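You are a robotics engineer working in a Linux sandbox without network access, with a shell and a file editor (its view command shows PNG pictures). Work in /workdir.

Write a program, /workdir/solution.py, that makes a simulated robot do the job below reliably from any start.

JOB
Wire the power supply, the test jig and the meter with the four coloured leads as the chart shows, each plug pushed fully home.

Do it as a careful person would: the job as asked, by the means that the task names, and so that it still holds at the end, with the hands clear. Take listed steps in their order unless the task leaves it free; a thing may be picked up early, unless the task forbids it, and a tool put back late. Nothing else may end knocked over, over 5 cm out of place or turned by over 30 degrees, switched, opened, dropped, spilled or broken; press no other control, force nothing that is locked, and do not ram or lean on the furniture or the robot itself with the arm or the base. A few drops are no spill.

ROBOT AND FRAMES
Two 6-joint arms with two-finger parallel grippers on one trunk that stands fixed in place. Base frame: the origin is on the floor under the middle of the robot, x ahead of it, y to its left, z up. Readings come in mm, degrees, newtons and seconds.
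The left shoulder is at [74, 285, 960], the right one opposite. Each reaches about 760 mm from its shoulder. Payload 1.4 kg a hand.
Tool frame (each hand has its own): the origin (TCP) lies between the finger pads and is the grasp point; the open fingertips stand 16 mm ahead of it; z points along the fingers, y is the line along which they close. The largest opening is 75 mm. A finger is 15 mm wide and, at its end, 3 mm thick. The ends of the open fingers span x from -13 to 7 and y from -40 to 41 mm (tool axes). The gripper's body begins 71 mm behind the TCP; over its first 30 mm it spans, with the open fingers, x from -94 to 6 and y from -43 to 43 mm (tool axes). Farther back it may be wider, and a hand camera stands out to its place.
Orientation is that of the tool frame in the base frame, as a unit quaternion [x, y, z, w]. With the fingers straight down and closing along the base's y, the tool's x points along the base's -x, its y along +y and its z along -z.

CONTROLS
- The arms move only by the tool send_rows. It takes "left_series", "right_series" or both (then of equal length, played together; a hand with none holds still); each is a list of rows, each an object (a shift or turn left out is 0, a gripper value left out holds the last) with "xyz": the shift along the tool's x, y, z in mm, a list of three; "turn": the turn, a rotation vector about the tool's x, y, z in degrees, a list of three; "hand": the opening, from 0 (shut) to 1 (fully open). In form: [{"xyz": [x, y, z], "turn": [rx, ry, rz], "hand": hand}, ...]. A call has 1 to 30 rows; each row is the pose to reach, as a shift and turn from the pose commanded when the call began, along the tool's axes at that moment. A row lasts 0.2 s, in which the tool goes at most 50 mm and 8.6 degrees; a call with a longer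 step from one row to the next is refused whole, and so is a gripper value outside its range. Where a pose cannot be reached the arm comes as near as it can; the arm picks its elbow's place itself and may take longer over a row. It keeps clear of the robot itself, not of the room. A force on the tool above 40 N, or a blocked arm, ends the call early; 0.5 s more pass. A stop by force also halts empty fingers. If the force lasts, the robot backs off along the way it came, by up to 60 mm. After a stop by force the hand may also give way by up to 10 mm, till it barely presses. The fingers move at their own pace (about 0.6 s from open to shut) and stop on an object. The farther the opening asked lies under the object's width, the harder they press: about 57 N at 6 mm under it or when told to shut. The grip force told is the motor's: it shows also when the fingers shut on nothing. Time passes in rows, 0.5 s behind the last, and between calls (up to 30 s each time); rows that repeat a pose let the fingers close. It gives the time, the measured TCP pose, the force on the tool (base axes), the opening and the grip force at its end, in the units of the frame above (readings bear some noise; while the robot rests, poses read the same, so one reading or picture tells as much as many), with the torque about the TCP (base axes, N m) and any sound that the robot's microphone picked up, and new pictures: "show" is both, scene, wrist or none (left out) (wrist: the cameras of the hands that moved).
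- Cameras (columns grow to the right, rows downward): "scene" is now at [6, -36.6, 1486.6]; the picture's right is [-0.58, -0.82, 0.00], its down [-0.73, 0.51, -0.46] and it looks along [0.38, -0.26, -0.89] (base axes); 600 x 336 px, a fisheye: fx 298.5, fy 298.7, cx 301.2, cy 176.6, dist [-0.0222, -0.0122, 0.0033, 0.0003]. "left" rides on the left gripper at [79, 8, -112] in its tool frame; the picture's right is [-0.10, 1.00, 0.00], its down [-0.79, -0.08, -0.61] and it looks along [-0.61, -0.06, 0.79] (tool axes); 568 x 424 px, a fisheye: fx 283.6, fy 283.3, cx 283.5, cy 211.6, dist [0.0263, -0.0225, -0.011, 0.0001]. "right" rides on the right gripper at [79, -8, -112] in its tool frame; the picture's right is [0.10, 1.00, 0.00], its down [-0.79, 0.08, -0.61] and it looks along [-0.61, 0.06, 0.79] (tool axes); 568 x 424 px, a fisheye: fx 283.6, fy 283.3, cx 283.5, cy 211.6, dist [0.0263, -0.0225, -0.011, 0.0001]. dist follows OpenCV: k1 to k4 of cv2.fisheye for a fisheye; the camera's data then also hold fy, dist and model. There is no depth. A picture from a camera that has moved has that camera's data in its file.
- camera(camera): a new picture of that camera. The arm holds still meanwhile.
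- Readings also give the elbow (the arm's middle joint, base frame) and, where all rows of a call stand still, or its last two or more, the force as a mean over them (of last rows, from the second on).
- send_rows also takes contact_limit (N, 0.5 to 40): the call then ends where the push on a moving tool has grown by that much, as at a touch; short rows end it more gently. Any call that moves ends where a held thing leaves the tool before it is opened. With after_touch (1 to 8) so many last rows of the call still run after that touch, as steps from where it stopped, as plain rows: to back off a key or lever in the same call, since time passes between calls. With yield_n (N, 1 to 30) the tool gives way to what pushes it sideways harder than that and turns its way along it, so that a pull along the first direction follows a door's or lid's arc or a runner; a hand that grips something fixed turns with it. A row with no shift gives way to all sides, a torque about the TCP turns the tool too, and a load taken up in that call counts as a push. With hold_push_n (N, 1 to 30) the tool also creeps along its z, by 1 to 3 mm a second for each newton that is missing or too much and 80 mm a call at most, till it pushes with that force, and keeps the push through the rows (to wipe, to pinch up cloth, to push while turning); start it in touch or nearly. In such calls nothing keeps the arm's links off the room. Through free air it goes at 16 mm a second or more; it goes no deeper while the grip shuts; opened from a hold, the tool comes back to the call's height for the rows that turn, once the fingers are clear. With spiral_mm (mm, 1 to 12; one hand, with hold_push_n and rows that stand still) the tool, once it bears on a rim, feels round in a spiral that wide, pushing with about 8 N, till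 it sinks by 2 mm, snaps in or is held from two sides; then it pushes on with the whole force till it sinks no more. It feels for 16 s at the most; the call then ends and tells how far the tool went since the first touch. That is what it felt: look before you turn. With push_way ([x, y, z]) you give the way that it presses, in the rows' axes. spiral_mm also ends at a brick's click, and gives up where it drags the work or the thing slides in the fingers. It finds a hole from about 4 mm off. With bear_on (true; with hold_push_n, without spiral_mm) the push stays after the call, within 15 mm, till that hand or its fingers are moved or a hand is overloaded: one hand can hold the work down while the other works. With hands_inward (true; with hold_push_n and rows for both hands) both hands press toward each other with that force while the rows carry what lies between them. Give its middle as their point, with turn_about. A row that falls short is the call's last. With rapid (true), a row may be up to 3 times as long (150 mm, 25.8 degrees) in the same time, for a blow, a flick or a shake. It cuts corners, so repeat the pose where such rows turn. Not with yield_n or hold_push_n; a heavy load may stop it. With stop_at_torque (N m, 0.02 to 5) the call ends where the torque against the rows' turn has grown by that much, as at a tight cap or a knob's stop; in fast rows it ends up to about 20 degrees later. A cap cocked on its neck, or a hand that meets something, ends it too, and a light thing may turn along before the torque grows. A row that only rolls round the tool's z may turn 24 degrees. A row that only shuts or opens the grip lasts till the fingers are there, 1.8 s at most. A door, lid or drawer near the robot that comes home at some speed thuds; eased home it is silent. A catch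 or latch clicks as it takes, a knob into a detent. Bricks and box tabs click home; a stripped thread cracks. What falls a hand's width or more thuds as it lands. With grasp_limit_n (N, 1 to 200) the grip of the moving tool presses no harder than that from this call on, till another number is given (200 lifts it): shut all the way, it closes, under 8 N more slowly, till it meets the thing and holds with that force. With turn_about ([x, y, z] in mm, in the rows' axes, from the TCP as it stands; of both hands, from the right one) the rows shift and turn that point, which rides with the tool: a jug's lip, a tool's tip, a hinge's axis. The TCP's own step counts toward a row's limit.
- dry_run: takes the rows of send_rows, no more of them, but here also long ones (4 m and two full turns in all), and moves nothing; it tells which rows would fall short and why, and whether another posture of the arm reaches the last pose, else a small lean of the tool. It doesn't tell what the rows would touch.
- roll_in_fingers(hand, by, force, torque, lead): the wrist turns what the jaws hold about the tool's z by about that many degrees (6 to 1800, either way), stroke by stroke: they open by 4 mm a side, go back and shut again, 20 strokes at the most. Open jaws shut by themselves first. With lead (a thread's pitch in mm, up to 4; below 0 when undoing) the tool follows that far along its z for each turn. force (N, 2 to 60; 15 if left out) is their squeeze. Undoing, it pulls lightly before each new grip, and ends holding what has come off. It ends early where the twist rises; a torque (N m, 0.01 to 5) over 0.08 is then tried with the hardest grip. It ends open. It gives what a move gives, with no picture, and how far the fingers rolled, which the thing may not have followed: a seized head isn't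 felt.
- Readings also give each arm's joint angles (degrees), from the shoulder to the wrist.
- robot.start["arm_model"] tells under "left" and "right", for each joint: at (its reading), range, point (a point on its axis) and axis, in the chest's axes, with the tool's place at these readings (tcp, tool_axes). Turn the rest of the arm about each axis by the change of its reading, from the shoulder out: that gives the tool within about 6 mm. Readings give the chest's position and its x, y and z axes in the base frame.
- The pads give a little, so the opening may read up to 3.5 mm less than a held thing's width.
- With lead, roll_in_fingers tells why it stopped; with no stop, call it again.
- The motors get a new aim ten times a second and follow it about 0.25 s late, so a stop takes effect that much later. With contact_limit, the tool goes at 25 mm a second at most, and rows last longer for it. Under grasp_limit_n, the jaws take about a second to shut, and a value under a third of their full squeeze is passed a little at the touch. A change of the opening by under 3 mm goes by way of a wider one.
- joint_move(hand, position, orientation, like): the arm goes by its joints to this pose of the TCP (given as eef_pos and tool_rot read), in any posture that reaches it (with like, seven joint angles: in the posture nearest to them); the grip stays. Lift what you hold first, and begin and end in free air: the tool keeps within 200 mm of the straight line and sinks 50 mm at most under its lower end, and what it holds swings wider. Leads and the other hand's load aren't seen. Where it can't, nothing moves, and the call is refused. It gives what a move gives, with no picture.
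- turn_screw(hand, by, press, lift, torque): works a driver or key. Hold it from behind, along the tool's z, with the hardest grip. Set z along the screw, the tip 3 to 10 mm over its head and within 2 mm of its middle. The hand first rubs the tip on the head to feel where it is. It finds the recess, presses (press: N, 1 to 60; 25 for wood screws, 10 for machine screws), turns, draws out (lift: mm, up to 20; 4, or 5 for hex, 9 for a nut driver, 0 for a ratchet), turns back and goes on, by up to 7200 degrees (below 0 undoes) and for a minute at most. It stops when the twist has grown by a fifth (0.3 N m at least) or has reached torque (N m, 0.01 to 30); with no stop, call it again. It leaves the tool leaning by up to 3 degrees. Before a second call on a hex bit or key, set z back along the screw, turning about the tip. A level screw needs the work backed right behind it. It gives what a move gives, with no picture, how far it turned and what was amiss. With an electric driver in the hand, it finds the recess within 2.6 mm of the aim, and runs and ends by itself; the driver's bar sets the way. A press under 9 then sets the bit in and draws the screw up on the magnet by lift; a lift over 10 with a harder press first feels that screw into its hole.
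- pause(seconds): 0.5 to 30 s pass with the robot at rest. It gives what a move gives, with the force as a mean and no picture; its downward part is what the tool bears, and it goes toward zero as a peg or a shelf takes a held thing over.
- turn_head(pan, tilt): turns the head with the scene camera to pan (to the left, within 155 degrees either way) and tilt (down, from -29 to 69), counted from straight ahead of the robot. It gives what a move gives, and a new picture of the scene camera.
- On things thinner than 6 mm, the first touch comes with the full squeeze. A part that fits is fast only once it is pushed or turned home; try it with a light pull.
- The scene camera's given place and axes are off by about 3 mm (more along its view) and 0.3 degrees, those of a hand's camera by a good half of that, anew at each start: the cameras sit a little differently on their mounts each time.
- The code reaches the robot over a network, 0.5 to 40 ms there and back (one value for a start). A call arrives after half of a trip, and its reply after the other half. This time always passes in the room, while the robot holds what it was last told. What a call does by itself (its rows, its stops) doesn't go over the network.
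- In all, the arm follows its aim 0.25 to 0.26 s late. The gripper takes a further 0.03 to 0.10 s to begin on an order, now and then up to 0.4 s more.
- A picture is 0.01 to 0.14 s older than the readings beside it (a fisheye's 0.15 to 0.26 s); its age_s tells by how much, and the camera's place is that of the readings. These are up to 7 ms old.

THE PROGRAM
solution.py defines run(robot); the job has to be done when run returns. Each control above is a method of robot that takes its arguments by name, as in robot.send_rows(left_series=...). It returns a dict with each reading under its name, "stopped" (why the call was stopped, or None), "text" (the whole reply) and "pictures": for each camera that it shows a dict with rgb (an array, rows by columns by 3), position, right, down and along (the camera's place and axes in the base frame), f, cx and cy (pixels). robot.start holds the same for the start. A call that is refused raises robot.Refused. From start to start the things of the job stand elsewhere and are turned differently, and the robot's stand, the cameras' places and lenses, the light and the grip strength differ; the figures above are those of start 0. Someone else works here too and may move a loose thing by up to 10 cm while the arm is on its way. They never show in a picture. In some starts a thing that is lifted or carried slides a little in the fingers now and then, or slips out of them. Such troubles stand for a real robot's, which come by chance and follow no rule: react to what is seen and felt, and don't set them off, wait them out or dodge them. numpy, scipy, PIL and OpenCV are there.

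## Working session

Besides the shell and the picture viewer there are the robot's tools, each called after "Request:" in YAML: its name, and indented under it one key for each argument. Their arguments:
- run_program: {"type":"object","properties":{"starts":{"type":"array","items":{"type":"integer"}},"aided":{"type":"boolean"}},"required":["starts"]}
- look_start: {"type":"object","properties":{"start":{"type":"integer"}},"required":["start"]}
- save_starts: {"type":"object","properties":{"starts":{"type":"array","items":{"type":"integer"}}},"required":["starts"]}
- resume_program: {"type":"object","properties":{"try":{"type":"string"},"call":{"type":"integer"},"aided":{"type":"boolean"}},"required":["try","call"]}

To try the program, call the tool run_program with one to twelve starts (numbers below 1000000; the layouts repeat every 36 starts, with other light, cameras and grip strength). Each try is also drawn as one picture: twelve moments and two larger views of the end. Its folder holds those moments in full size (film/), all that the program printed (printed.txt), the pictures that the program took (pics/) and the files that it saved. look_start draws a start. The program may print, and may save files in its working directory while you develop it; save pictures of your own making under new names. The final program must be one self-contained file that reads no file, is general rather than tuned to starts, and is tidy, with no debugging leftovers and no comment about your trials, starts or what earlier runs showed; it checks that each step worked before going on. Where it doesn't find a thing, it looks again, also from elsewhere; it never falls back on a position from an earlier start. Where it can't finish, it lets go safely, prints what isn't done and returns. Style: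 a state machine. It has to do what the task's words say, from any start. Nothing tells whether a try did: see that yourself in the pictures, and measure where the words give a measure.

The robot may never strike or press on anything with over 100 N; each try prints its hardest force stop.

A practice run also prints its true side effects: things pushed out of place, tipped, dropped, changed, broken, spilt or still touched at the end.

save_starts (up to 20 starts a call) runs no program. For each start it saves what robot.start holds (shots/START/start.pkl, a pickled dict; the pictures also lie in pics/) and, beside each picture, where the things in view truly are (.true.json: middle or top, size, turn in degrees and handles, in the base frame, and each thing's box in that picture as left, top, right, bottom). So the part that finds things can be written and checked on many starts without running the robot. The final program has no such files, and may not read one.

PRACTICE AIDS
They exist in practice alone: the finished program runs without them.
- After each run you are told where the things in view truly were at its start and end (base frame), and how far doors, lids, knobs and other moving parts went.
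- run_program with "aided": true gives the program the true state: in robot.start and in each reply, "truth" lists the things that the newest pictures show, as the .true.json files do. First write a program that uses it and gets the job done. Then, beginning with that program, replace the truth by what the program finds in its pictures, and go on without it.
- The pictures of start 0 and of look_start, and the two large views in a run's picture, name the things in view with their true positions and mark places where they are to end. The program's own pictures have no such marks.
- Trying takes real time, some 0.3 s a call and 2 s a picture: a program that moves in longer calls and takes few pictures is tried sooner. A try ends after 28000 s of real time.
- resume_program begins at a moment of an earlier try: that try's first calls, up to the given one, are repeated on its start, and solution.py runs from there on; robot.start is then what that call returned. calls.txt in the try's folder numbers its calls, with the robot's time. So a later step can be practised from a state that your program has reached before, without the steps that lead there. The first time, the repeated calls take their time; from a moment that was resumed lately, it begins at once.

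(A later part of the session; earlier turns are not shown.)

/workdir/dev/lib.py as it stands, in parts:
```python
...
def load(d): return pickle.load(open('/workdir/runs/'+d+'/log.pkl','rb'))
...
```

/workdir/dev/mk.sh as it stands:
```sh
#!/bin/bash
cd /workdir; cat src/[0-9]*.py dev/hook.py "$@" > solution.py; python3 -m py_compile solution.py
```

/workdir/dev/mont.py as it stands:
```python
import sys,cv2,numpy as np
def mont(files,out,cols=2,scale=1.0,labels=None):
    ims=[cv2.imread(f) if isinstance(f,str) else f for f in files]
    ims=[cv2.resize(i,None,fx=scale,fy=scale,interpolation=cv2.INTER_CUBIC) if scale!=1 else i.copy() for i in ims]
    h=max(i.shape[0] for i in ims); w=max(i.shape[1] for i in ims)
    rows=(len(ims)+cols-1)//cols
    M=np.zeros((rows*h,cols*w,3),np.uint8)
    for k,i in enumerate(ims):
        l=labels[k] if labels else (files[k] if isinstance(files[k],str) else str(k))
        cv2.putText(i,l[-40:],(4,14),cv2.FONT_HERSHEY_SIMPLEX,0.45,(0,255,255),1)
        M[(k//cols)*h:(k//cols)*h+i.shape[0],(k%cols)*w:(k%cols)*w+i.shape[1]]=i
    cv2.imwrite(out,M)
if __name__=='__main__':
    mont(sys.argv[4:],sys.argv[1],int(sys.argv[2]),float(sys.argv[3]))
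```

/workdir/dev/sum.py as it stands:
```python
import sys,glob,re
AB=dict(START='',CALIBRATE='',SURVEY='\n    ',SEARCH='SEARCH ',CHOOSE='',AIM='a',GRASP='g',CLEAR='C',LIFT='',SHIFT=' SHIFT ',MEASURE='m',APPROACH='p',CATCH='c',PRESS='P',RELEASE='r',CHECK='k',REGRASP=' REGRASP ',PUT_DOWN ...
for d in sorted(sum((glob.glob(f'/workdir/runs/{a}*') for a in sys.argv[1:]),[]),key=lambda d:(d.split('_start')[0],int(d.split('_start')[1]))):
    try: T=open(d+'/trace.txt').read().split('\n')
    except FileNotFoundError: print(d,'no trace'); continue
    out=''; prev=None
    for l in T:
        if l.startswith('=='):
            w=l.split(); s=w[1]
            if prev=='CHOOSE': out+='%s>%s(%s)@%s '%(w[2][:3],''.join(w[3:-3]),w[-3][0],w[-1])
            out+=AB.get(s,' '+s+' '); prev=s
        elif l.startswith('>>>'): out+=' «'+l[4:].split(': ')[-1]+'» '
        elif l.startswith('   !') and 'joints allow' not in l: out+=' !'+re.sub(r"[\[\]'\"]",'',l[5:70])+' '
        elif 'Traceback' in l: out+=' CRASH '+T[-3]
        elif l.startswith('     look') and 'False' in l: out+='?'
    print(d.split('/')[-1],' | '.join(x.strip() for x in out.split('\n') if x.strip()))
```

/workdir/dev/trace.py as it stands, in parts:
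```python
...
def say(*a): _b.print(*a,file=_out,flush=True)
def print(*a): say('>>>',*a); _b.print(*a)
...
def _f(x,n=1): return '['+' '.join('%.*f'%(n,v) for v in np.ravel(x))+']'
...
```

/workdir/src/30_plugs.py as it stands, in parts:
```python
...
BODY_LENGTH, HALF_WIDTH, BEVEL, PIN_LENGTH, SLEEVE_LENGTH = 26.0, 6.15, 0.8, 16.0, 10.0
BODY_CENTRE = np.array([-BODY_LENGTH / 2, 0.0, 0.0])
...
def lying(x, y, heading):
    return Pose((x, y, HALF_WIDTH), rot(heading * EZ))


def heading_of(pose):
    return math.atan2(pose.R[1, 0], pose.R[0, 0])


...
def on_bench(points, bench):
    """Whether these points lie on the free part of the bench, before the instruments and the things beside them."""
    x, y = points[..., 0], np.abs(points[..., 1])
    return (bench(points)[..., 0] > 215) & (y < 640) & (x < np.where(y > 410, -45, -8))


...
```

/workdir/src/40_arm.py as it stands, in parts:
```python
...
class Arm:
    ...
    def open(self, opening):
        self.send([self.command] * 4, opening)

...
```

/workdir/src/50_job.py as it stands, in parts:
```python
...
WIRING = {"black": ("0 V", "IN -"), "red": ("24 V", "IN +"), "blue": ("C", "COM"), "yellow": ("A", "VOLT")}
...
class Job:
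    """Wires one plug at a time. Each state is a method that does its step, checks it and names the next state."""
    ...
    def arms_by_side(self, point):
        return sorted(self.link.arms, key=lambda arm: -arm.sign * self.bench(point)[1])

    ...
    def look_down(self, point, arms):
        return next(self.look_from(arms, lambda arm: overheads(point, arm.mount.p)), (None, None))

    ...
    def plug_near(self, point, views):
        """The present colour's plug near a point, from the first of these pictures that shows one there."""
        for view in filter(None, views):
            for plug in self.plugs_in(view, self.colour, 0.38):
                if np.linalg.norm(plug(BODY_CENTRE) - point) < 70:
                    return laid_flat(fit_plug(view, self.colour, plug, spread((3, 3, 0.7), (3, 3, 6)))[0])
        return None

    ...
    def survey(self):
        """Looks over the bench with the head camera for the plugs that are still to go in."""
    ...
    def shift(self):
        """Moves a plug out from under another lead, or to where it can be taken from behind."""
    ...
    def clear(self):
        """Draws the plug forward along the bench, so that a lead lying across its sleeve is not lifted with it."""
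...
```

```bash
cd /workdir; python3 dev/sum.py 043 | cut -c1-200; python3 dev/shifts.py 043 | cut -c1-215
```

```text
043_start727 bla>IN-(l)@21 agmppcPrk | bla>0V(l)@59 agmppcPrk | red>24V(l)@96 a SHIFT agCmpcPrk | red>IN+(l)@154 agmppcPrk | blu>COM(r)@191 a SHIFT agmpppcPr !338 right hand out of reach, approached a
043_start729 bla>IN-(l)@21 agmppcPrk | bla>0V(l)@58 agmpcPrk | red>24V(l)@91 agCmpcPrk | red>IN+(l)@129 a SHIFT agmppcPrk | blu>COM(r)@183 agmpcPrk | blu>C(r)@217 agmppcPrk | yel>A(r)@253 agmpcPrk | y
043_start730 bla>IN-(l)@21 agmppcPrk | bla>0V(l)@58 agmpcPrk | red>IN+(l)@94 agmpppcPrk | red>24V(l)@134 a SHIFT ag?mpppcPrk | blu>COM(r)@188 agmpcPrk | blu>C(l)@222 a SHIFT agmpppcPrk | yel>A(r)@279 
043_start732 bla>IN-(l)@21 agmppcPr !52 left hand out of reach, approached as far as the arm can: ro k | bla>0V(l)@61 agmpcPrk | red>24V(l)@97 agmppcPr !126 left hand out of reach, approached as far a
043_start733 bla>IN-(l)@21 agmpppcPrk | bla>0V(l)@64 agmppcPrk | red>24V(l)@105 agmpcPrk | red>IN+(r)@139 agmpppcPrk | blu>C(r)@179 agmpppcPrk | yel>A(r)@221 agmpppcPrk | yel>VOLT(r)@261 agmpppcPrk | 
043_start734 bla>0V(l)@21 agmppcPrk | bla>IN-(l)@58 agmpppcPrk | red>24V(l)@98 agCmpcPrk | red>IN+(r)@134 agmpppcPrk | blu>COM(r)@174 a SHIFT agmpcPrk | blu>C(r)@220 a SHIFT aa SHIFT aa SHIFT agmppcPr
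043_start735 bla>0V(l)@21 agmpppcPrk | bla>IN-(l)@63 agmppppcPrk | red>24V(l)@106 a SHIFT a SHIFT agmpcPrk | red>IN+(r)@230 a SHIFT agmpppcPrk | blu>COM(r)@380 a SHIFT agmpppcPr !563 right hand out of
043_start737 bla>IN-(l)@21 agmpppcPr !53 left hand out of reach, approached as far as the arm can: ro k | bla>0V(l)@62 a SHIFT agmpcPrk | red>24V(l)@116 a SHIFT a SHIFT ?agmppcPrk | red>IN+(l)@198 agm
043_start744 bla>IN-(l)@21 a SHIFT agmppcPrk | bla>0V(l)@130 agmppcPrk | red>24V(l)@169 agmppcPrk | red>IN+(l)@206 agmppcPrk | blu>COM(r)@243 agmpcPrk | blu>C(r)@277 agmpppcPrk | yel>A(r)@320 a SHIFT 
043_start752 bla>IN-(l)@21 agmpppcPrk | bla>0V(l)@61 agmppppcPrk | red>24V(l)@104 agmpcPrk | red>IN+(r)@138 agmpppcPrk | blu>COM(r)@178 agmpcPrk | blu>C(r)@213 a SHIFT aa SHIFT agmpppcPrk | yel>A(r)@2
043_start753 bla>IN-(l)@21 agmppcPr !52 left hand out of reach, approached as far as the arm can: ro k | bla>0V(l)@61 agmpcPrk | red>24V(l)@95 agmppppppcPr !137 left hand out of reach, approached as f
043_start754 bla>0V(l)@21 agmpppcPrk | bla>IN-(l)@65 agmppcPrk | red>24V(l)@103 agCmpcPrk | red>IN+(l)@139 agmppcPrk | blu>COM(r)@176 a SHIFT agmpcPrk | blu>C(r)@222 agmppcPrk | yel>A(r)@261 a SHIFT a
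043_start727 99 red cl 33 tip [-12.6   1.4   6.1] z [ 0.5  0.3 -0.8] low True 5 [0.1 1.0 0.4] open 14.8 11.9 F [ 2. -0.  4.] move [43.  7. -2.] err [-3.  4.  3.] -> GRASP 
043_start727 196 blue cl 0 tip [-13.1   0.2  -2.7] z [ 0.2  0.  -1. ] low True 3 [0.0 0.1 -0.1] open 12.5 12.5 F [0. 1. 3.] move [52. -1.  1.] err [-1.  6.  4.] -> GRASP 
043_start727 428 yellow cl 30 tip [-6.7  0.7 -4.7] z [ 0.2  0.  -1. ] low True 5 [-0.0 0.9 -1.6] open 12.5 12.5 F [2. 1. 4.] move [13. 74.  2.] err [-40. -34.  -9.] -> AIM 
043_start727 449 yellow cl 35 tip [-5.7 -0.  -3.2] z [ 0.2  0.1 -1. ] low True 1 [-0.2 -0.4 -0.6] open 12.5 12.5 F [0. 0. 4.] move [25. 73. -1.] err [19.  2. 43.] -> GRASP 
043_start729 132 red cl 70 tip [-20.   -0.2  -0.8] z [ 0.2 -0.  -1. ] low True 3 [-0.1 -0.2 1.8] open 12.5 12.5 F [-1.  2.  6.] move [ -6. -19.  -1.] err [ -2.  -4. -15.] -> GRASP 
043_start729 290 yellow cl 50 tip [-36.6  -1.4  -2.4] z [ 0.5 -0.1 -0.9] low True 5 [-1.2 -0.2 -0.1] open 6.1 6.1 F [1. 1. 7.] move [ 2. 29.  1.] err [0. 2. 3.] -> GRASP 
043_start730 137 red cl 31 tip [-13.3   0.1  -1.5] z [ 0.4  0.  -0.9] low True 1 [-0.2 -0.0 -1.7] open 12.4 12.4 F [ 0. -2.  3.] move [59. 25.  1.] err [-1. -0.  5.] -> GRASP 
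043_start730 225 blue cl 64 tip [-57.5   1.6  -4.4] z [-0.2  0.  -1. ] low True 1 [0.7 -0.2 1.5] open 2.8 2.8 F [ 1. -0.  6.] move [  0. -64.  -1.] err [ 16.  -1. -15.] -> GRASP 
043_start730 321 yellow cl 0 tip [-12.8  -0.6  -3.3] z [ 0.2  0.  -1. ] low True 1 [-0.7 -0.2 -1.0] open 12.4 12.4 F [-2. -1.  4.] move [ 42. -30.   1.] err [ 5. 20. 11.] -> GRASP 
043_start732 252 yellow cl 22 tip [-13.4  -0.8   1.5] z [ 0.2  0.4 -0.9] low True 1 [0.1 -0.8 -0.6] open 14.3 13.4 F [-1.  1.  4.] move [-18. -10.   1.] err [ 1.  0. -1.] -> SHIFT 
043_start732 270 yellow cl 0 tip [-13.5   1.2   0.3] z [-0.2 -0.4 -0.9] low True 1 [-0.9 0.6 -0.7] open 14.3 13.4 F [-2.  1.  4.] move [ 72. -30.  12.] err [  7.  -7. -31.] -> SHIFT 
043_start732 345 yellow cl 47 tip [-3.2 -0.2 -0.8] z [ 0.5  0.  -0.9] low True 3 [-0.4 1.0 0.0] open 12.6 12.6 F [-0. -0.  4.] move [14. 22.  0.] err [ 2. -2. -1.] -> GRASP 
043_start732 399 yellow cl 95 tip [-21.7  -1.7  -3.5] z [ 0.2  0.  -1. ] low True 1 [-2.3 0.5 -0.6] open 12.6 12.3 F [-0. -1.  6.] move [-15. -11.   2.] err [ -4.  -1. -19.] -> GRASP 
043_start733 313 blue cl 53 tip [-13.9  -0.9   0.7] z [ 0.7  0.  -0.7] low True 1 [-1.2 -0.6 -0.6] open 12.4 12.4 F [-1. -3.  3.] move [-13.  26.   0.] err [11.  2. 12.] -> GRASP 
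043_start734 177 blue cl 143 tip [-57.1   1.9  -4.2] z [ 0.2  0.1 -1. ] low True 1 [1.6 0.9 1.2] open 2.9 2.9 F [-5. -5.  2.] move [-7. 27.  1.] err [-3. -5. -5.] -> GRASP 
043_start734 223 blue cl 45 tip [-48.5   2.1  -4.4] z [ 0.2 -0.  -1. ] low True 7 [-1.3 -1.0 1.9] open 4.7 4.3 F [ 0. -0.  6.] move [ 12. -68.  -5.] err [-22.  53.   3.] -> AIM 
043_start734 244 blue cl 45 tip [-12.7   0.3  -2.2] z [ 0.2  0.1 -1. ] low True 3 [-0.1 0.3 0.4] open 12.6 12.6 F [-0. -0.  4.] move [-47. -58.   0.] err [42. 33. -6.] -> AIM 
043_start734 261 blue cl 34 tip [-46.6   0.   -4.9] z [ 0.2  0.1 -1. ] low True 1 [0.3 0.3 1.7] open 5.8 5.8 F [-7. -7.  4.] move [ -9. -47.  -2.] err [ 3. -2. -6.] -> GRASP 
043_start735 109 red cl 37 tip [-13.7  -0.8  -3. ] z [ 0.2 -0.  -1. ] low True 1 [-0.6 -0.8 -0.1] open 12.5 12.5 F [-2.  0.  6.] move [20.  3. -0.] err [ 2. -0.  1.] -> SHIFT 
043_start735 127 red cl 0 tip [-14.1   1.2  -0.8] z [ 0.4  0.  -0.9] low True 1 [-1.2 1.0 -0.5] open 12.3 12.3 F [ 2. -0.  4.] move [29.  0.  0.] err [-1. -1.  0.] -> GRASP 
043_start735 239 red cl 0 tip [-13.7   1.2   1.8] z [ 0.7  0.  -0.7] low True 1 [-0.3 1.3 -0.1] open 12.2 12.2 F [0. 2. 4.] move [55. 30. -1.] err [0. 5. 1.] -> GRASP 
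043_start735 385 blue cl 0 tip [-37.5  -0.4  -6.2] z [ 0.2  0.  -1. ] low True 1 [-1.5 -0.2 -1.7] open 5.9 5.9 F [ 1. -1.  6.] move [64. 30. -1.] err [-1.  7.  9.] -> GRASP 
043_start735 620 yellow cl 37 tip [-37.   -0.1  -6.3] z [ 0.2  0.  -1. ] low True 1 [-0.9 -0.3 -1.3] open 6.0 6.0 F [ 0. -1.  4.] move [-6. 40.  0.] err [2. 2. 6.] -> SHIFT 
043_start735 638 yellow cl 0 tip [-13.5  -0.2  -2.6] z [ 0.2 -0.  -1. ] low True 1 [-0.4 -0.3 -0.1] open 12.5 12.5 F [-1. -0.  3.] move [24. 30.  7.] err [-0.  4.  4.] -> GRASP 
043_start735 767 yellow cl 178 tip [-58.3  -1.   -4.7] z [ 0.2  0.  -1. ] low True 1 [-0.9 -0.5 -0.8] open 3.6 4.5 F [ 2. -1.  4.] move [43. 10.  0.] err [-1. -1. -5.] -> GRASP 
043_start737 67 black cl 0 tip [-13.4  -0.4  -3.1] z [ 0.2  0.  -1. ] low True 3 [-0.1 -0.5 -0.3] open 12.5 12.5 F [-0. -1.  4.] move [29. 30.  0.] err [-0. -2.  1.] -> GRASP 
043_start737 123 red cl 0 tip [-13.    0.6   3.1] z [ 0.2  0.4 -0.9] low True 1 [0.7 0.2 1.0] open 12.6 12.6 F [-0. -0.  4.] move [-18.  -1.   2.] err [ 5. -4. -6.] -> SHIFT 
043_start737 142 red cl 0 tip [-13.8  -1.1   2.2] z [ 0.2  0.4 -0.9] low True 1 [-1.1 0.8 -0.6] open 13.1 13.0 F [-1.  0.  4.] move [-29.  -0.   3.] err [ 9. -8. -9.] -> GRASP 
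043_start744 26 black cl 0 tip [-14.1   0.8  -3.6] z [ 0.2  0.  -1. ] low True 1 [-1.1 0.6 -0.9] open 12.5 12.5 F [-0. -1.  6.] move [28.  0.  0.] err [ 1. -4.  0.] -> GRASP 
043_start744 323 yellow cl 37 tip [-13.4   0.4   0. ] z [ 0.5 -0.  -0.9] low True 1 [-0.2 0.4 -0.2] open 12.2 12.2 F [-1.  0.  4.] move [ 39. -17.  -1.] err [ 3.  4. -1.] -> GRASP 
043_start744 376 yellow cl 0 tip [-13.2  -0.5  -2.6] z [ 0.2  0.  -1. ] low True 3 [-0.6 0.1 -0.4] open 12.5 12.5 F [ 0. -0.  5.] move [ 72. -59.   7.] err [ 0. 12. -5.] -> SHIFT 
043_start744 492 yellow cl 0 tip [-12.3  -0.8  -2.6] z [ 0.2  0.  -1. ] low True 1 [-0.7 -0.8 -0.7] open 12.5 12.5 F [0. 1. 5.] move [ 24. -30.   1.] err [ 3. 19.  7.] -> GRASP 
043_start752 216 blue cl 44 tip [-13.1   2.   -2.6] z [ 0.2 -0.  -1. ] low True 1 [-1.8 -0.4 0.0] open 15.7 15.7 F [-0.  2.  6.] move [-40. -65.  -0.] err [ 39.  20. -15.] -> AIM 
043_start752 231 blue cl 24 tip [-12.2  -0.1  -2.4] z [ 0.2  0.  -1. ] low True 1 [0.3 0.6 0.8] open 12.5 12.5 F [-1. -2.  5.] move [ -3. -21.  -1.] err [ 1.  2. -3.] -> GRASP 
043_start753 299 yellow cl 49 tip [-34.7   0.5  -3.9] z [ 0.2  0.  -1. ] low True 1 [1.1 -0.8 0.4] open 12.0 12.0 F [ 2. -1.  4.] move [ 3. 28. -1.] err [-0.  0.  2.] -> GRASP 
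043_start754 179 blue cl 133 tip [-19.    0.5  -3.2] z [ 0.2  0.1 -1. ] low True 1 [0.9 0.0 0.4] open 12.5 12.5 F [-0. -1.  4.] move [ 6. 40.  1.] err [2. 0. 8.] -> GRASP 
043_start754 264 yellow cl 32 tip [-12.6   1.    3. ] z [ 0.7 -0.  -0.7] low True 5 [0.5 0.5 1.1] open 12.2 12.2 F [-1. -2.  5.] move [-18. -36.  -1.] err [-2. -2. -8.] -> GRASP 
043_start754 319 yellow cl 222 tip [-57.6  -1.1  -3.5] z [ 0.2  0.  -1. ] low True 1 [-0.4 -1.1 0.8] open 2.6 2.6 F [ 0. -1.  6.] move [-13. -15.   0.] err [ -4.  -7. -13.] -> GRASP 
```

```bash
cd /workdir && grep -h ">>>" runs/043_*/trace.txt | sort | uniq -c; grep -h "   !" runs/043_*/trace.txt | sed 's/^ *! [0-9]* //' | cut -c1-90 | sort | uniq -c | sort -rn | head; python3 - <<'E'
exec(open('/workdir/dev/lib.py').read())
import os
n=0
for d in sorted(glob.glob('/workdir/runs/043_*')):
    L=pickle.load(open(d+'/log.pkl','rb')); last=None
    if not n: print([t for t in L[0][2]['truth'] if 'plug' in str(t)][:1]); n=1
    for i,(nm,k,r) in enumerate(L):
        if nm!='turn_head' or not r.get('truth'): continue
        cur={}
        for t in r['truth']:
            name=t.get('name','')
            if 'plug' in name: cur.setdefault(name.split()[0],[]).append(np.array(t.get('middle')))
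        if last:
            did={x[2].get('job',{}).get('colour') for x in L[last[0]+1:i] if x[2].get('job',{}).get('state') in('GRASP','SHIFT')}
            for c in cur:
                if c not in did and len(cur[c])==len(last[1].get(c,[])):
                    m=max(min(np.linalg.norm(a-b) for b in last[1][c]) for a in cur[c])
                    if m>15: print(os.path.basename(d),i,c,'moved %.0f'%m,'while handling',did)
        last=(i,cur)
E
```

```text
      7 ["left hand out of reach, approached as far as the arm can: row 1 (row 1: the arm can't ta
      2 ["right hand out of reach, approached as far as the arm can: row 1 (row 1: the arm can't t
[{'name': 'black plug', 'centre': [346.0, 435.0, 746.0], 'size': [13.0, 13.0, 52.0], 'yaw': -62.0, 'tilt': 90, 'foot_top_z': [740.0, 753.0]}]Traceback (most recent call last):
  File "<stdin>", line 17, in <module>
  File "<stdin>", line 17, in <genexpr>
  File "<stdin>", line 17, in <genexpr>
TypeError: unsupported operand type(s) for -: 'NoneType' and 'NoneType'
```

```bash
cd /workdir && grep -h "   !" runs/043_*/trace.txt | head -2 | cut -c1-400; python3 - <<'E'
exec(open('/workdir/dev/lib.py').read())
import os
for d in sorted(glob.glob('/workdir/runs/043_*')+glob.glob('/workdir/runs/033_*')):
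    L=pickle.load(open(d+'/log.pkl','rb')); last=None
    for i,(nm,k,r) in enumerate(L):
        if nm!='turn_head' or not r.get('truth'): continue
        cur={}
        for t in r['truth']:
            name=t.get('name','')
            if 'plug' in name: cur.setdefault(name.split()[0],[]).append(np.array(t.get('centre')))
        if last:
            did={x[2].get('job',{}).get('colour') for x in L[last[0]+1:i] if x[2].get('job',{}).get('state') in('GRASP','SHIFT')}
            for c in cur:
                if c not in did and len(cur[c])==len(last[1].get(c,[])):
                    m=[min(np.linalg.norm(a-b) for b in last[1][c]) for a in cur[c]]
                    if max(m)>15: print(os.path.basename(d),i,c,'moved',np.round(m),'while handling',did)
        last=(i,cur)
E
```

```text
   ! 338 ["right hand out of reach, approached as far as the arm can: row 1 (row 1: the arm can't take that pose from this posture; short by 0.0 mm and 4.0 degre"]
   ! 52 ["left hand out of reach, approached as far as the arm can: row 1 (row 1: the arm can't take that pose from this posture; short by 0.0 mm and 4.0 degree"]
033_start118 187 blue moved [56.  0.] while handling {'red'}
033_start32 178 blue moved [33.  0.] while handling {'red'}
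033_start34 262 yellow moved [23.  8.] while handling {'blue'}
033_start34 321 yellow moved [ 3. 45.] while handling {'blue'}
043_start730 187 blue moved [54.  0.] while handling {'red'}
043_start733 178 blue moved [48.  1.] while handling {'red'}
043_start737 115 red moved [57.  6.] while handling {'black'}
043_start744 276 yellow moved [31.  0.] while handling {'blue'}
043_start744 319 yellow moved [64.  0.] while handling {'blue'}
043_start752 177 blue moved [39.  0.] while handling {'red'}
```

```bash
cd /workdir && cat > dev/x_scramble.py <<'E'
_calibrate=Job.calibrate
def _cal(self):
    st=_calibrate(self)
    rng=np.random.default_rng(int(abs(self.bench.p[0]*1000))%100000)
    self.survey()
    colours=list(rng.permutation(list(WIRING)))[:3]
    todo=[]
    for k,c in enumerate(colours):
        a=rng.uniform(0,2*math.pi); v=rng.uniform(70,100)*np.array([math.cos(a),math.sin(a),0])
        for p in self.loose.get(c,[]): todo.append((c,p,v if k==0 else None))
    for c,p,v in todo:
        self.colour,self.plug,self.socket=c,p,WIRING[c][0]
        arms=self.arms_by_side(p.p); self.arm,self.view=self.look_down(p(BODY_CENTRE),arms)
        if self.arm is None: continue
        q=self.plug_near(p(BODY_CENTRE),[self.view])
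        if q is None: continue
        self.plug=q; spots=[]
        for n in range(12):
            if v is not None: s=lying(*(q.p+v*(1-n/12))[:2],heading_of(q))
            else:
                a=rng.uniform(0,2*math.pi); r=rng.uniform(40,100)
                s=lying(q.p[0]+r*math.cos(a),q.p[1]+r*math.sin(a),heading_of(q)+rng.uniform(-1.6,1.6))
            if on_bench(s([[22,0,0],[-45,0,0]]),self.bench).all() and self.bench(s.p)[0]>260: spots.append(s)
        self.shifts=lambda: (True,[((-13.0,HALF_WIDTH),s) for s in spots])
        say('   scramble',c,_f(np.r_[q.p[:2],math.degrees(heading_of(q))],0))
        self.shift()
        say('   scrambled',c,_f(np.r_[self.plug.p[:2],math.degrees(heading_of(self.plug))],0))
        del self.shifts
    self.setbacks.clear(); self.missed.clear(); self.colour=self.socket=self.arm=self.plug=self.view=None
    return st
Job.calibrate=_cal
E
dev/mk.sh dev/trace.py dev/x_scramble.py
```

```text
(no output)
```

Request:
run_program:
  starts: [756,759,762,765,768,771,774,777,780,783,786,789]
  aided: true

```text
start 756: the program ran to its end; ended at 993 s after 697 calls; force stops 0; side effects: none; picture: runs/044_start756/film.png
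truly, at the start (base frame, mm): black test lead middle [229.0, 21.0, 735.0]; black plug middle [291.0, 138.0, 746.0], turned -62.0 degrees; black plug middle [362.0, 6.0, 747.0], turned -62.0 degrees; red test lead middle [284.0, -103.0, 743.0]; red plug middle [404.0, -43.0, 746.0], turned -96.0 degrees; red plug middle [384.0, -192.0, 747.0], turned -98.0 degrees; blue test lead middle [352.0, -237.0, 743.0]; blue plug middle [420.0, -121.0, 746.0], turned -65.0 degrees; blue plug middle [486.0, -255.0, 746.0], turned -64.0 degrees; yellow test lead middle [319.0, -383.0, 743.0]; yellow plug middle [452.0, -362.0, 746.0], turned -115.0 degrees; yellow plug middle [389.0, -498.0, 746.0], turned -115.0 degrees
truly, at the end (base frame, mm): black test lead middle [417.0, 87.0, 761.0]; black plug middle [523.0, 175.0, 785.0], turned -90.0 degrees; black plug middle [523.0, 0.0, 785.0], turned -90.0 degrees; red test lead middle [415.0, 36.0, 763.0]; red plug middle [523.0, 120.0, 785.0], turned -89.0 degrees; red plug middle [523.0, -50.0, 785.0], turned -90.0 degrees; blue test lead middle [424.0, -313.0, 759.0]; blue plug middle [523.0, -200.0, 785.0], turned -90.0 degrees; blue plug middle [523.0, -430.0, 785.0], turned -90.0 degrees; yellow test lead middle [422.0, -209.0, 761.0]; yellow plug middle [523.0, -100.0, 785.0], turned -90.0 degrees; yellow plug middle [523.0, -320.0, 785.0], turned -90.0 degrees; spool of purple wire middle [545.0, -560.0, 763.0], turned -90.0 degrees; carton of cable ties middle [545.0, 445.0, 760.0], turned -93.0 degrees; spool of grey wire middle [545.0, -645.0, 763.0], turned -90.0 degrees; carton of crimps middle [545.0, 360.0, 760.0], turned -91.0 degrees

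start 759: the program ran to its end; ended at 950 s after 511 calls; force stops 0; side effects: none; picture: runs/044_start759/film.png
truly, at the start (base frame, mm): black test lead middle [368.0, 188.0, 744.0]; black plug middle [486.0, 254.0, 746.0], turned -95.0 degrees; black plug middle [473.0, 105.0, 746.0], turned -95.0 degrees; red test lead middle [324.0, 72.0, 743.0]; red plug middle [417.0, 169.0, 746.0], turned -78.0 degrees; red plug middle [449.0, 23.0, 746.0], turned -78.0 degrees; blue test lead middle [340.0, -121.0, 743.0]; blue plug middle [431.0, -23.0, 746.0], turned -77.0 degrees; blue plug middle [466.0, -169.0, 746.0], turned -77.0 degrees; yellow test lead middle [296.0, -306.0, 743.0]; yellow plug middle [382.0, -202.0, 746.0], turned -74.0 degrees; yellow plug middle [424.0, -346.0, 746.0], turned -74.0 degrees; carton of crimps middle [545.0, 460.0, 760.0], turned -91.0 degrees; carton of cable ties middle [545.0, 545.0, 760.0], turned -93.0 degrees; carton of ferrules middle [630.0, 460.0, 770.0], turned -87.0 degrees; carton of test clips middle [630.0, 545.0, 770.0], turned -89.0 degrees
truly, at the end (base frame, mm): black test lead middle [416.0, 186.0, 761.0]; black plug middle [523.0, 275.0, 785.0], turned -90.0 degrees; black plug middle [523.0, 100.0, 785.0], turned -90.0 degrees; red test lead middle [418.0, 141.0, 759.0]; red plug middle [523.0, 220.0, 785.0], turned -90.0 degrees; red plug middle [523.0, 50.0, 785.0], turned -90.0 degrees; blue test lead middle [427.0, -203.0, 758.0]; blue plug middle [523.0, -100.0, 785.0], turned -90.0 degrees; blue plug middle [523.0, -330.0, 785.0], turned -90.0 degrees; yellow test lead middle [427.0, -127.0, 761.0]; yellow plug middle [523.0, 0.0, 785.0], turned -90.0 degrees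; yellow plug middle [523.0, -220.0, 785.0], turned -90.0 degrees; spool of grey wire middle [545.0, -545.0, 763.0], turned -90.0 degrees; spool of purple wire middle [545.0, -460.0, 763.0], turned -90.0 degrees; carton of cable ties middle [545.0, 545.0, 760.0], turned -93.0 degrees; carton of crimps middle [545.0, 460.0, 760.0], turned -91.0 degrees
black plug for 0 V: not pinched
black plug for 0 V: not pinched
black plug for 0 V: not where it was seen

start 762: the program ran to its end; ended at 846 s after 538 calls; force stops 0; side effects: none; picture: runs/044_start762/film.png
truly, at the start (base frame, mm): black test lead middle [296.0, 296.0, 743.0]; black plug middle [430.0, 303.0, 746.0], turned -121.0 degrees; black plug middle [353.0, 174.0, 746.0], turned -121.0 degrees; red test lead middle [315.0, -60.0, 744.0]; red plug middle [416.0, 30.0, 746.0], turned -82.0 degrees; red plug middle [435.0, -119.0, 746.0], turned -83.0 degrees; blue test lead middle [242.0, -118.0, 743.0]; blue plug middle [368.0, -74.0, 746.0], turned -106.0 degrees; blue plug middle [330.0, -220.0, 747.0], turned -104.0 degrees; yellow test lead middle [287.0, -263.0, 743.0]; yellow plug middle [417.0, -227.0, 746.0], turned -108.0 degrees; yellow plug middle [370.0, -369.0, 746.0], turned -108.0 degrees; spool of purple wire middle [495.0, -510.0, 763.0], turned -90.0 degrees; spool of green wire middle [580.0, -510.0, 763.0], turned -90.0 degrees
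truly, at the end (base frame, mm): black test lead middle [367.0, 138.0, 761.0]; black plug middle [473.0, 225.0, 785.0], turned -90.0 degrees; black plug middle [473.0, 50.0, 785.0], turned -90.0 degrees; red test lead middle [366.0, 91.0, 763.0]; red plug middle [473.0, 170.0, 785.0], turned -90.0 degrees; red plug middle [473.0, 0.0, 785.0], turned -90.0 degrees; blue test lead middle [374.0, -263.0, 759.0]; blue plug middle [473.0, -150.0, 785.0], turned -90.0 degrees; blue plug middle [473.0, -380.0, 785.0], turned -90.0 degrees; yellow test lead middle [372.0, -163.0, 759.0]; yellow plug middle [473.0, -50.0, 785.0], turned -90.0 degrees; yellow plug middle [473.0, -270.0, 785.0], turned -90.0 degrees; spool of purple wire middle [495.0, -510.0, 763.0], turned -90.0 degrees; carton of cable ties middle [495.0, 495.0, 760.0], turned -93.0 degrees; spool of grey wire middle [495.0, -595.0, 763.0], turned -90.0 degrees; carton of crimps middle [495.0, 410.0, 760.0], turned -91.0 degrees

start 765: the program ran to its end; ended at 934 s after 593 calls; force stops 0; side effects: none; picture: runs/044_start765/film.png
truly, at the start (base frame, mm): black test lead middle [369.0, 344.0, 743.0]; black plug middle [494.0, 393.0, 746.0], turned -103.0 degrees; black plug middle [461.0, 246.0, 746.0], turned -103.0 degrees; red test lead middle [303.0, 113.0, 744.0]; red plug middle [411.0, 193.0, 746.0], turned -87.0 degrees; red plug middle [418.0, 43.0, 746.0], turned -87.0 degrees; blue test lead middle [351.0, 20.0, 743.0]; blue plug middle [485.0, 24.0, 746.0], turned -123.0 degrees; blue plug middle [404.0, -103.0, 746.0], turned -123.0 degrees; yellow test lead middle [343.0, -245.0, 743.0]; yellow plug middle [473.0, -212.0, 746.0], turned -110.0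 degrees; yellow plug middle [422.0, -353.0, 746.0], turned -110.0 degrees
truly, at the end (base frame, mm): black test lead middle [417.0, 194.0, 760.0]; black plug middle [523.0, 275.0, 785.0], turned -90.0 degrees; black plug middle [523.0, 100.0, 785.0], turned -90.0 degrees; red test lead middle [416.0, 139.0, 763.0]; red plug middle [523.0, 220.0, 785.0], turned -90.0 degrees; red plug middle [523.0, 50.0, 785.0], turned -91.0 degrees; blue test lead middle [431.0, -192.0, 762.0]; blue plug middle [523.0, -100.0, 785.0], turned -90.0 degrees; blue plug middle [523.0, -330.0, 785.0], turned -90.0 degrees; yellow test lead middle [427.0, -126.0, 760.0]; yellow plug middle [523.0, 0.0, 785.0], turned -90.0 degrees; yellow plug middle [523.0, -220.0, 785.0], turned -90.0 degrees; spool of grey wire middle [545.0, -545.0, 763.0], turned -90.0 degrees; spool of purple wire middle [545.0, -460.0, 763.0], turned -90.0 degrees; carton of cable ties middle [545.0, 545.0, 760.0], turned -93.0 degrees; carton of crimps middle [545.0, 460.0, 760.0], turned -91.0 degrees

start 768: the program ran to its end; ended at 1125 s after 923 calls; force stops 0; side effects: none; picture: runs/044_start768/film.png
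truly, at the start (base frame, mm): black test lead middle [290.0, 398.0, 743.0]; black plug middle [393.0, 475.0, 746.0], turned -87.0 degrees; black plug middle [410.0, 327.0, 746.0], turned -92.0 degrees; red test lead middle [275.0, 226.0, 743.0]; red plug middle [409.0, 265.0, 746.0], turned -101.0 degrees; red plug middle [356.0, 126.0, 746.0], turned -109.0 degrees; blue test lead middle [302.0, -13.0, 743.0]; blue plug middle [428.0, 35.0, 746.0], turned -103.0 degrees; blue plug middle [394.0, -111.0, 746.0], turned -103.0 degrees; yellow test lead middle [235.0, -317.0, 743.0]; yellow plug middle [300.0, -199.0, 746.0], turned -63.0 degrees; yellow plug middle [368.0, -333.0, 746.0], turned -63.0 degrees
truly, at the end (base frame, mm): black test lead middle [369.0, 229.0, 770.0]; black plug middle [473.0, 150.0, 785.0], turned -90.0 degrees; black plug middle [473.0, 325.0, 785.0], turned 90.0 degrees; red test lead middle [372.0, 206.0, 760.0]; red plug middle [473.0, 270.0, 785.0], turned -90.0 degrees; red plug middle [473.0, 100.0, 785.0], turned -90.0 degrees; blue test lead middle [374.0, -162.0, 759.0]; blue plug middle [473.0, -50.0, 785.0], turned -90.0 degrees; blue plug middle [473.0, -280.0, 785.0], turned -90.0 degrees; yellow test lead middle [372.0, -67.0, 761.0]; yellow plug middle [473.0, 50.0, 785.0], turned -90.0 degrees; yellow plug middle [473.0, -170.0, 785.0], turned -90.0 degrees; spool of grey wire middle [495.0, -495.0, 763.0], turned -90.0 degrees; carton of crimps middle [495.0, 510.0, 760.0], turned -91.0 degrees; carton of cable ties middle [495.0, 595.0, 760.0], turned -93.0 degrees; spool of purple wire middle [495.0, -410.0, 763.0], turned -90.0 degrees

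start 771: the program ran to its end; ended at 1045 s after 646 calls; force stops 0; side effects: none; picture: runs/044_start771/film.png
truly, at the start (base frame, mm): black test lead middle [299.0, 117.0, 743.0]; black plug middle [404.0, 200.0, 746.0], turned -85.0 degrees; black plug middle [416.0, 51.0, 746.0], turned -85.0 degrees; red test lead middle [235.0, 36.0, 745.0]; red plug middle [338.0, 126.0, 746.0], turned -78.0 degrees; red plug middle [354.0, -21.0, 746.0], turned -83.0 degrees; blue test lead middle [225.0, -42.0, 742.0]; blue plug middle [346.0, 14.0, 746.0], turned -98.0 degrees; blue plug middle [325.0, -131.0, 746.0], turned -99.0 degrees; yellow test lead middle [244.0, -279.0, 743.0]; yellow plug middle [344.0, -190.0, 746.0], turned -83.0 degrees; yellow plug middle [364.0, -339.0, 746.0], turned -83.0 degrees
truly, at the end (base frame, mm): black test lead middle [414.0, 96.0, 770.0]; black plug middle [473.0, 225.0, 785.0], turned -89.0 degrees; black plug middle [472.0, 50.0, 785.0], turned -90.0 degrees; red test lead middle [366.0, 80.0, 762.0]; red plug middle [473.0, 170.0, 785.0], turned -90.0 degrees; red plug middle [473.0, 0.0, 785.0], turned -90.0 degrees; blue test lead middle [374.0, -262.0, 759.0]; blue plug middle [473.0, -150.0, 785.0], turned -90.0 degrees; blue plug middle [473.0, -380.0, 785.0], turned -90.0 degrees; yellow test lead middle [372.0, -161.0, 760.0]; yellow plug middle [473.0, -50.0, 785.0], turned -90.0 degrees; yellow plug middle [473.0, -270.0, 785.0], turned -90.0 degrees; spool of purple wire middle [495.0, -510.0, 763.0], turned -90.0 degrees; spool of grey wire middle [495.0, -595.0, 763.0], turned -90.0 degrees; carton of cable ties middle [495.0, 495.0, 760.0], turned -93.0 degrees; carton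 of crimps middle [495.0, 410.0, 760.0], turned -91.0 degrees

start 774: the program ran to its end; ended at 998 s after 585 calls; force stops 3, the hardest at 40 N; side effects: none; picture: runs/044_start774/film.png
truly, at the start (base frame, mm): black test lead middle [230.0, 206.0, 744.0]; black plug middle [313.0, 313.0, 746.0], turned -72.0 degrees; black plug middle [358.0, 169.0, 747.0], turned -72.0 degrees; red test lead middle [254.0, 102.0, 743.0]; red plug middle [388.0, 106.0, 746.0], turned -122.0 degrees; red plug middle [308.0, -21.0, 746.0], turned -122.0 degrees; blue test lead middle [290.0, -105.0, 743.0]; blue plug middle [425.0, -100.0, 746.0], turned -122.0 degrees; blue plug middle [340.0, -233.0, 747.0], turned -126.0 degrees; yellow test lead middle [264.0, -277.0, 743.0]; yellow plug middle [353.0, -167.0, 746.0], turned -69.0 degrees; yellow plug middle [389.0, -322.0, 746.0], turned -77.0 degrees
truly, at the end (base frame, mm): black test lead middle [367.0, 137.0, 761.0]; black plug middle [473.0, 225.0, 785.0], turned -90.0 degrees; black plug middle [473.0, 50.0, 785.0], turned -90.0 degrees; red test lead middle [366.0, 89.0, 763.0]; red plug middle [473.0, 170.0, 785.0], turned -90.0 degrees; red plug middle [473.0, 0.0, 785.0], turned -90.0 degrees; blue test lead middle [375.0, -254.0, 763.0]; blue plug middle [473.0, -150.0, 785.0], turned -90.0 degrees; blue plug middle [473.0, -380.0, 785.0], turned -90.0 degrees; yellow test lead middle [377.0, -172.0, 758.0]; yellow plug middle [473.0, -50.0, 785.0], turned -90.0 degrees; yellow plug middle [473.0, -270.0, 785.0], turned -90.0 degrees; spool of purple wire middle [495.0, -510.0, 763.0], turned -90.0 degrees; spool of grey wire middle [495.0, -595.0, 763.0], turned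 -90.0 degrees; carton of cable ties middle [495.0, 495.0, 760.0], turned -93.0 degrees; carton of crimps middle [495.0, 410.0, 760.0], turned -91.0 degrees
blue plug for C: not pinched
yellow plug for A: the way down is blocked
yellow plug for A: the way down is blocked
yellow plug for A: the way down is blocked
yellow plug for A: the way down is blocked
yellow plug for A: the way down is blocked

start 777: the program ran to its end; ended at 1667 s after 992 calls; force stops 0; side effects: ft black a on the floor; picture: runs/044_start777/film.png
truly, at the start (base frame, mm): black test lead middle [206.0, 171.0, 730.0]; black plug middle [312.0, 251.0, 746.0], turned -87.0 degrees; black plug middle [319.0, 101.0, 747.0], turned -87.0 degrees; red test lead middle [344.0, 136.0, 743.0]; red plug middle [473.0, 214.0, 746.0], turned -109.0 degrees; red plug middle [424.0, 72.0, 746.0], turned -109.0 degrees; blue test lead middle [341.0, -18.0, 743.0]; blue plug middle [467.0, 30.0, 746.0], turned -103.0 degrees; blue plug middle [433.0, -116.0, 746.0], turned -103.0 degrees; yellow test lead middle [276.0, -246.0, 742.0]; yellow plug middle [408.0, -222.0, 746.0], turned -114.0 degrees; yellow plug middle [348.0, -360.0, 746.0], turned -114.0 degrees; carton of crimps middle [545.0, 460.0, 760.0], turned -91.0 degrees; carton of cable ties middle [545.0, 545.0, 760.0], turned -93.0 degrees; carton of ferrules middle [630.0, 460.0, 770.0], turned -87.0 degrees; carton of test clips middle [630.0, 545.0, 770.0], turned -89.0 degrees
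truly, at the end (base frame, mm): red test lead middle [424.0, 115.0, 759.0]; red plug middle [523.0, 220.0, 785.0], turned -90.0 degrees; red plug middle [523.0, 50.0, 785.0], turned -90.0 degrees; blue test lead middle [424.0, -212.0, 759.0]; blue plug middle [523.0, -100.0, 785.0], turned -90.0 degrees; blue plug middle [522.0, -330.0, 785.0], turned -90.0 degrees; yellow test lead middle [424.0, -113.0, 758.0]; yellow plug middle [523.0, 0.0, 785.0], turned -90.0 degrees; yellow plug middle [523.0, -220.0, 785.0], turned -90.0 degrees; spool of grey wire middle [545.0, -545.0, 763.0], turned -90.0 degrees; carton of cable ties middle [545.0, 545.0, 760.0], turned -93.0 degrees; spool of purple wire middle [545.0, -460.0, 763.0], turned -90.0 degrees; carton of crimps middle [545.0, 460.0, 760.0], turned -91.0 degrees
black plug for 0 V: the way down is blocked
black plug for IN -: the way down is blocked
black plug for IN -: the way down is blocked
black plug for 0 V: the way down is blocked
black plug for 0 V: the way down is blocked
black plug for 0 V: the way down is blocked
black plug for IN -: not where it was seen
black plug for 0 V: not where it was seen
black plug for 0 V: not where it was seen
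black plug for 0 V: not where it was seen
black plug for 0 V: not where it was seen
black plug for 0 V: not where it was seen
black plug for 0 V: not where it was seen
black plug for IN -: not where it was seen
black plug for 0 V: not where it was seen
black plug for 0 V: not where it was seen
black plug for IN -: not where it was seen
black plug for 0 V: not where it was seen
black plug for 0 V: not where it was seen
black plug for 0 V: not where it was seen
black plug for IN -: not where it was seen
black plug for 0 V: not where it was seen
black plug for 0 V: not where it was seen
black plug for 0 V: not where it was seen
Not done: the black lead is not home in 0 V.
Not done: the black lead is not home in IN -.

start 780: the program ran to its end; ended at 842 s after 467 calls; force stops 0; side effects: none; picture: runs/044_start780/film.png
truly, at the start (base frame, mm): black test lead middle [237.0, 255.0, 739.0]; black plug middle [333.0, 348.0, 746.0], turned -80.0 degrees; black plug middle [360.0, 201.0, 747.0], turned -80.0 degrees; red test lead middle [359.0, 209.0, 743.0]; red plug middle [485.0, 257.0, 746.0], turned -103.0 degrees; red plug middle [451.0, 110.0, 746.0], turned -103.0 degrees; blue test lead middle [318.0, -34.0, 743.0]; blue plug middle [421.0, 52.0, 746.0], turned -84.0 degrees; blue plug middle [437.0, -97.0, 746.0], turned -84.0 degrees; yellow test lead middle [209.0, -118.0, 728.0]; yellow plug middle [332.0, -71.0, 747.0], turned -104.0 degrees; yellow plug middle [296.0, -217.0, 746.0], turned -103.0 degrees
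truly, at the end (base frame, mm): black test lead middle [419.0, 230.0, 761.0]; black plug middle [523.0, 325.0, 785.0], turned -90.0 degrees; black plug middle [523.0, 150.0, 785.0], turned -90.0 degrees; red test lead middle [422.0, 207.0, 761.0]; red plug middle [523.0, 270.0, 785.0], turned -90.0 degrees; red plug middle [523.0, 100.0, 785.0], turned -90.0 degrees; blue test lead middle [424.0, -162.0, 758.0]; blue plug middle [523.0, -50.0, 785.0], turned -90.0 degrees; blue plug middle [523.0, -280.0, 785.0], turned -90.0 degrees; yellow test lead middle [422.0, -59.0, 761.0]; yellow plug middle [523.0, 50.0, 785.0], turned -90.0 degrees; yellow plug middle [523.0, -170.0, 785.0], turned -90.0 degrees; spool of grey wire middle [545.0, -495.0, 763.0], turned -90.0 degrees; carton of crimps middle [545.0, 510.0, 760.0], turned -91.0 degrees; carton of cable ties middle [545.0, 595.0, 760.0], turned -93.0 degrees; spool of purple wire middle [545.0, -410.0, 763.0], turned -90.0 degrees

start 783: the program ran to its end; ended at 996 s after 658 calls; force stops 0; side effects: none; picture: runs/044_start783/film.png
truly, at the start (base frame, mm): black test lead middle [296.0, 314.0, 743.0]; black plug middle [421.0, 363.0, 746.0], turned -102.0 degrees; black plug middle [389.0, 217.0, 746.0], turned -102.0 degrees; red test lead middle [269.0, 45.0, 742.0]; red plug middle [400.0, 74.0, 746.0], turned -111.0 degrees; red plug middle [345.0, -65.0, 747.0], turned -111.0 degrees; blue test lead middle [321.0, -122.0, 743.0]; blue plug middle [405.0, -17.0, 746.0], turned -73.0 degrees; blue plug middle [450.0, -160.0, 746.0], turned -73.0 degrees; yellow test lead middle [335.0, -349.0, 743.0]; yellow plug middle [377.0, -221.0, 746.0], turned -52.0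 degrees; yellow plug middle [469.0, -340.0, 746.0], turned -52.0 degrees
truly, at the end (base frame, mm): black test lead middle [417.0, 188.0, 765.0]; black plug middle [523.0, 275.0, 785.0], turned -90.0 degrees; black plug middle [523.0, 100.0, 785.0], turned -90.0 degrees; red test lead middle [418.0, 135.0, 759.0]; red plug middle [523.0, 220.0, 785.0], turned -90.0 degrees; red plug middle [523.0, 50.0, 785.0], turned -90.0 degrees; blue test lead middle [424.0, -214.0, 759.0]; blue plug middle [523.0, -100.0, 785.0], turned -90.0 degrees; blue plug middle [523.0, -330.0, 785.0], turned -90.0 degrees; yellow test lead middle [421.0, -116.0, 767.0]; yellow plug middle [523.0, -220.0, 785.0], turned 90.0 degrees; yellow plug middle [523.0, 0.0, 785.0], turned -90.0 degrees; spool of grey wire middle [545.0, -545.0, 763.0], turned -90.0 degrees; carton of cable ties middle [545.0, 545.0, 760.0], turned -93.0 degrees; spool of purple wire middle [545.0, -460.0, 763.0], turned -90.0 degrees; carton of crimps middle [545.0, 460.0, 760.0], turned -91.0 degrees

start 786: the program ran to its end; ended at 908 s after 504 calls; force stops 0; side effects: none; picture: runs/044_start786/film.png
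truly, at the start (base frame, mm): black test lead middle [246.0, 134.0, 740.0]; black plug middle [321.0, 246.0, 746.0], turned -69.0 degrees; black plug middle [377.0, 106.0, 747.0], turned -68.0 degrees; red test lead middle [319.0, 160.0, 743.0]; red plug middle [451.0, 183.0, 746.0], turned -114.0 degrees; red plug middle [390.0, 46.0, 746.0], turned -114.0 degrees; blue test lead middle [359.0, -121.0, 743.0]; blue plug middle [467.0, -40.0, 746.0], turned -87.0 degrees; blue plug middle [475.0, -190.0, 746.0], turned -87.0 degrees; yellow test lead middle [306.0, -328.0, 743.0]; yellow plug middle [416.0, -251.0, 746.0], turned -89.0 degrees; yellow plug middle [419.0, -401.0, 746.0], turned -89.0 degrees; spool of purple wire middle [545.0, -460.0, 763.0], turned -90.0 degrees; spool of grey wire middle [545.0, -545.0, 763.0], turned -90.0 degrees; spool of green wire middle [630.0, -460.0, 763.0], turned -90.0 degrees; spool of orange wire middle [630.0, -545.0, 763.0], turned -90.0 degrees
truly, at the end (base frame, mm): black test lead middle [416.0, 187.0, 761.0]; black plug middle [523.0, 275.0, 785.0], turned -90.0 degrees; black plug middle [523.0, 100.0, 785.0], turned -90.0 degrees; red test lead middle [418.0, 143.0, 759.0]; red plug middle [523.0, 220.0, 785.0], turned -90.0 degrees; red plug middle [523.0, 50.0, 785.0], turned -91.0 degrees; blue test lead middle [424.0, -214.0, 759.0]; blue plug middle [523.0, -100.0, 785.0], turned -90.0 degrees; blue plug middle [523.0, -330.0, 785.0], turned -90.0 degrees; yellow test lead middle [423.0, -112.0, 759.0]; yellow plug middle [523.0, 0.0, 785.0], turned -90.0 degrees; yellow plug middle [523.0, -220.0, 785.0], turned -90.0 degrees; spool of grey wire middle [545.0, -545.0, 763.0], turned -90.0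 degrees; carton of cable ties middle [545.0, 545.0, 760.0], turned -93.0 degrees; spool of purple wire middle [545.0, -460.0, 763.0], turned -90.0 degrees; carton of crimps middle [545.0, 460.0, 760.0], turned -91.0 degrees
red plug for 24 V: not pinched

start 789: the program ran to its end; ended at 888 s after 493 calls; force stops 0; side effects: none; picture: runs/044_start789/film.png
truly, at the start (base frame, mm): black test lead middle [349.0, 399.0, 743.0]; black plug middle [470.0, 457.0, 746.0], turned -99.0 degrees; black plug middle [448.0, 308.0, 746.0], turned -99.0 degrees; red test lead middle [357.0, 187.0, 743.0]; red plug middle [479.0, 244.0, 746.0], turned -99.0 degrees; red plug middle [456.0, 95.0, 746.0], turned -99.0 degrees; blue test lead middle [297.0, -19.0, 743.0]; blue plug middle [420.0, 36.0, 746.0], turned -100.0 degrees; blue plug middle [393.0, -112.0, 746.0], turned -100.0 degrees; yellow test lead middle [317.0, -267.0, 743.0]; yellow plug middle [421.0, -182.0, 746.0], turned -85.0 degrees; yellow plug middle [434.0, -332.0, 746.0], turned -85.0 degrees; spool of purple wire middle [545.0, -410.0, 763.0], turned -90.0 degrees; spool of grey wire middle [545.0, -495.0, 763.0], turned -90.0 degrees; spool of green wire middle [630.0, -410.0, 763.0], turned -90.0 degrees; spool of orange wire middle [630.0, -495.0, 763.0], turned -90.0 degrees
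truly, at the end (base frame, mm): black test lead middle [418.0, 234.0, 762.0]; black plug middle [523.0, 325.0, 785.0], turned -90.0 degrees; black plug middle [523.0, 150.0, 785.0], turned -90.0 degrees; red test lead middle [422.0, 205.0, 759.0]; red plug middle [523.0, 270.0, 785.0], turned -90.0 degrees; red plug middle [523.0, 100.0, 785.0], turned -90.0 degrees; blue test lead middle [424.0, -163.0, 759.0]; blue plug middle [523.0, -50.0, 785.0], turned -90.0 degrees; blue plug middle [523.0, -280.0, 785.0], turned -90.0 degrees; yellow test lead middle [422.0, -61.0, 761.0]; yellow plug middle [523.0, 50.0, 785.0], turned -90.0 degrees; yellow plug middle [523.0, -170.0, 785.0], turned -90.0 degrees; carton of crimps middle [545.0, 510.0, 760.0], turned -91.0 degrees; spool of grey wire middle [545.0, -495.0, 763.0], turned -90.0 degrees; carton of cable ties middle [545.0, 595.0, 760.0], turned -93.0 degrees; spool of purple wire middle [545.0, -410.0, 763.0], turned -90.0 degrees
red plug for 24 V: not pinched
```

```bash
cd /workdir; grep  ">>>" runs/044_*/trace.txt | sed 's/runs.044_start//; s/.trace.txt//' | uniq -c; for d in runs/044_*; do echo $d $(grep -c "== SHIFT" $d/trace.txt); done
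```

```text
      2 759:>>> black plug for 0 V: not pinched
      1 759:>>> black plug for 0 V: not where it was seen
      1 774:>>> blue plug for C: not pinched
      5 774:>>> yellow plug for A: the way down is blocked
      1 777:>>> black plug for 0 V: the way down is blocked
      2 777:>>> black plug for IN -: the way down is blocked
      3 777:>>> black plug for 0 V: the way down is blocked
      1 777:>>> black plug for IN -: not where it was seen
      6 777:>>> black plug for 0 V: not where it was seen
      1 777:>>> black plug for IN -: not where it was seen
      2 777:>>> black plug for 0 V: not where it was seen
      1 777:>>> black plug for IN -: not where it was seen
      3 777:>>> black plug for 0 V: not where it was seen
      1 777:>>> black plug for IN -: not where it was seen
      3 777:>>> black plug for 0 V: not where it was seen
      1 777:>>> Not done: the black lead is not home in 0 V.
      1 777:>>> Not done: the black lead is not home in IN -.
      1 786:>>> red plug for 24 V: not pinched
      1 789:>>> red plug for 24 V: not pinched
runs/044_start756 5
runs/044_start759 4
runs/044_start762 3
runs/044_start765 5
runs/044_start768 11
runs/044_start771 2
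runs/044_start774 4
runs/044_start777 9
runs/044_start780 2
runs/044_start783 7
runs/044_start786 3
runs/044_start789 3
```

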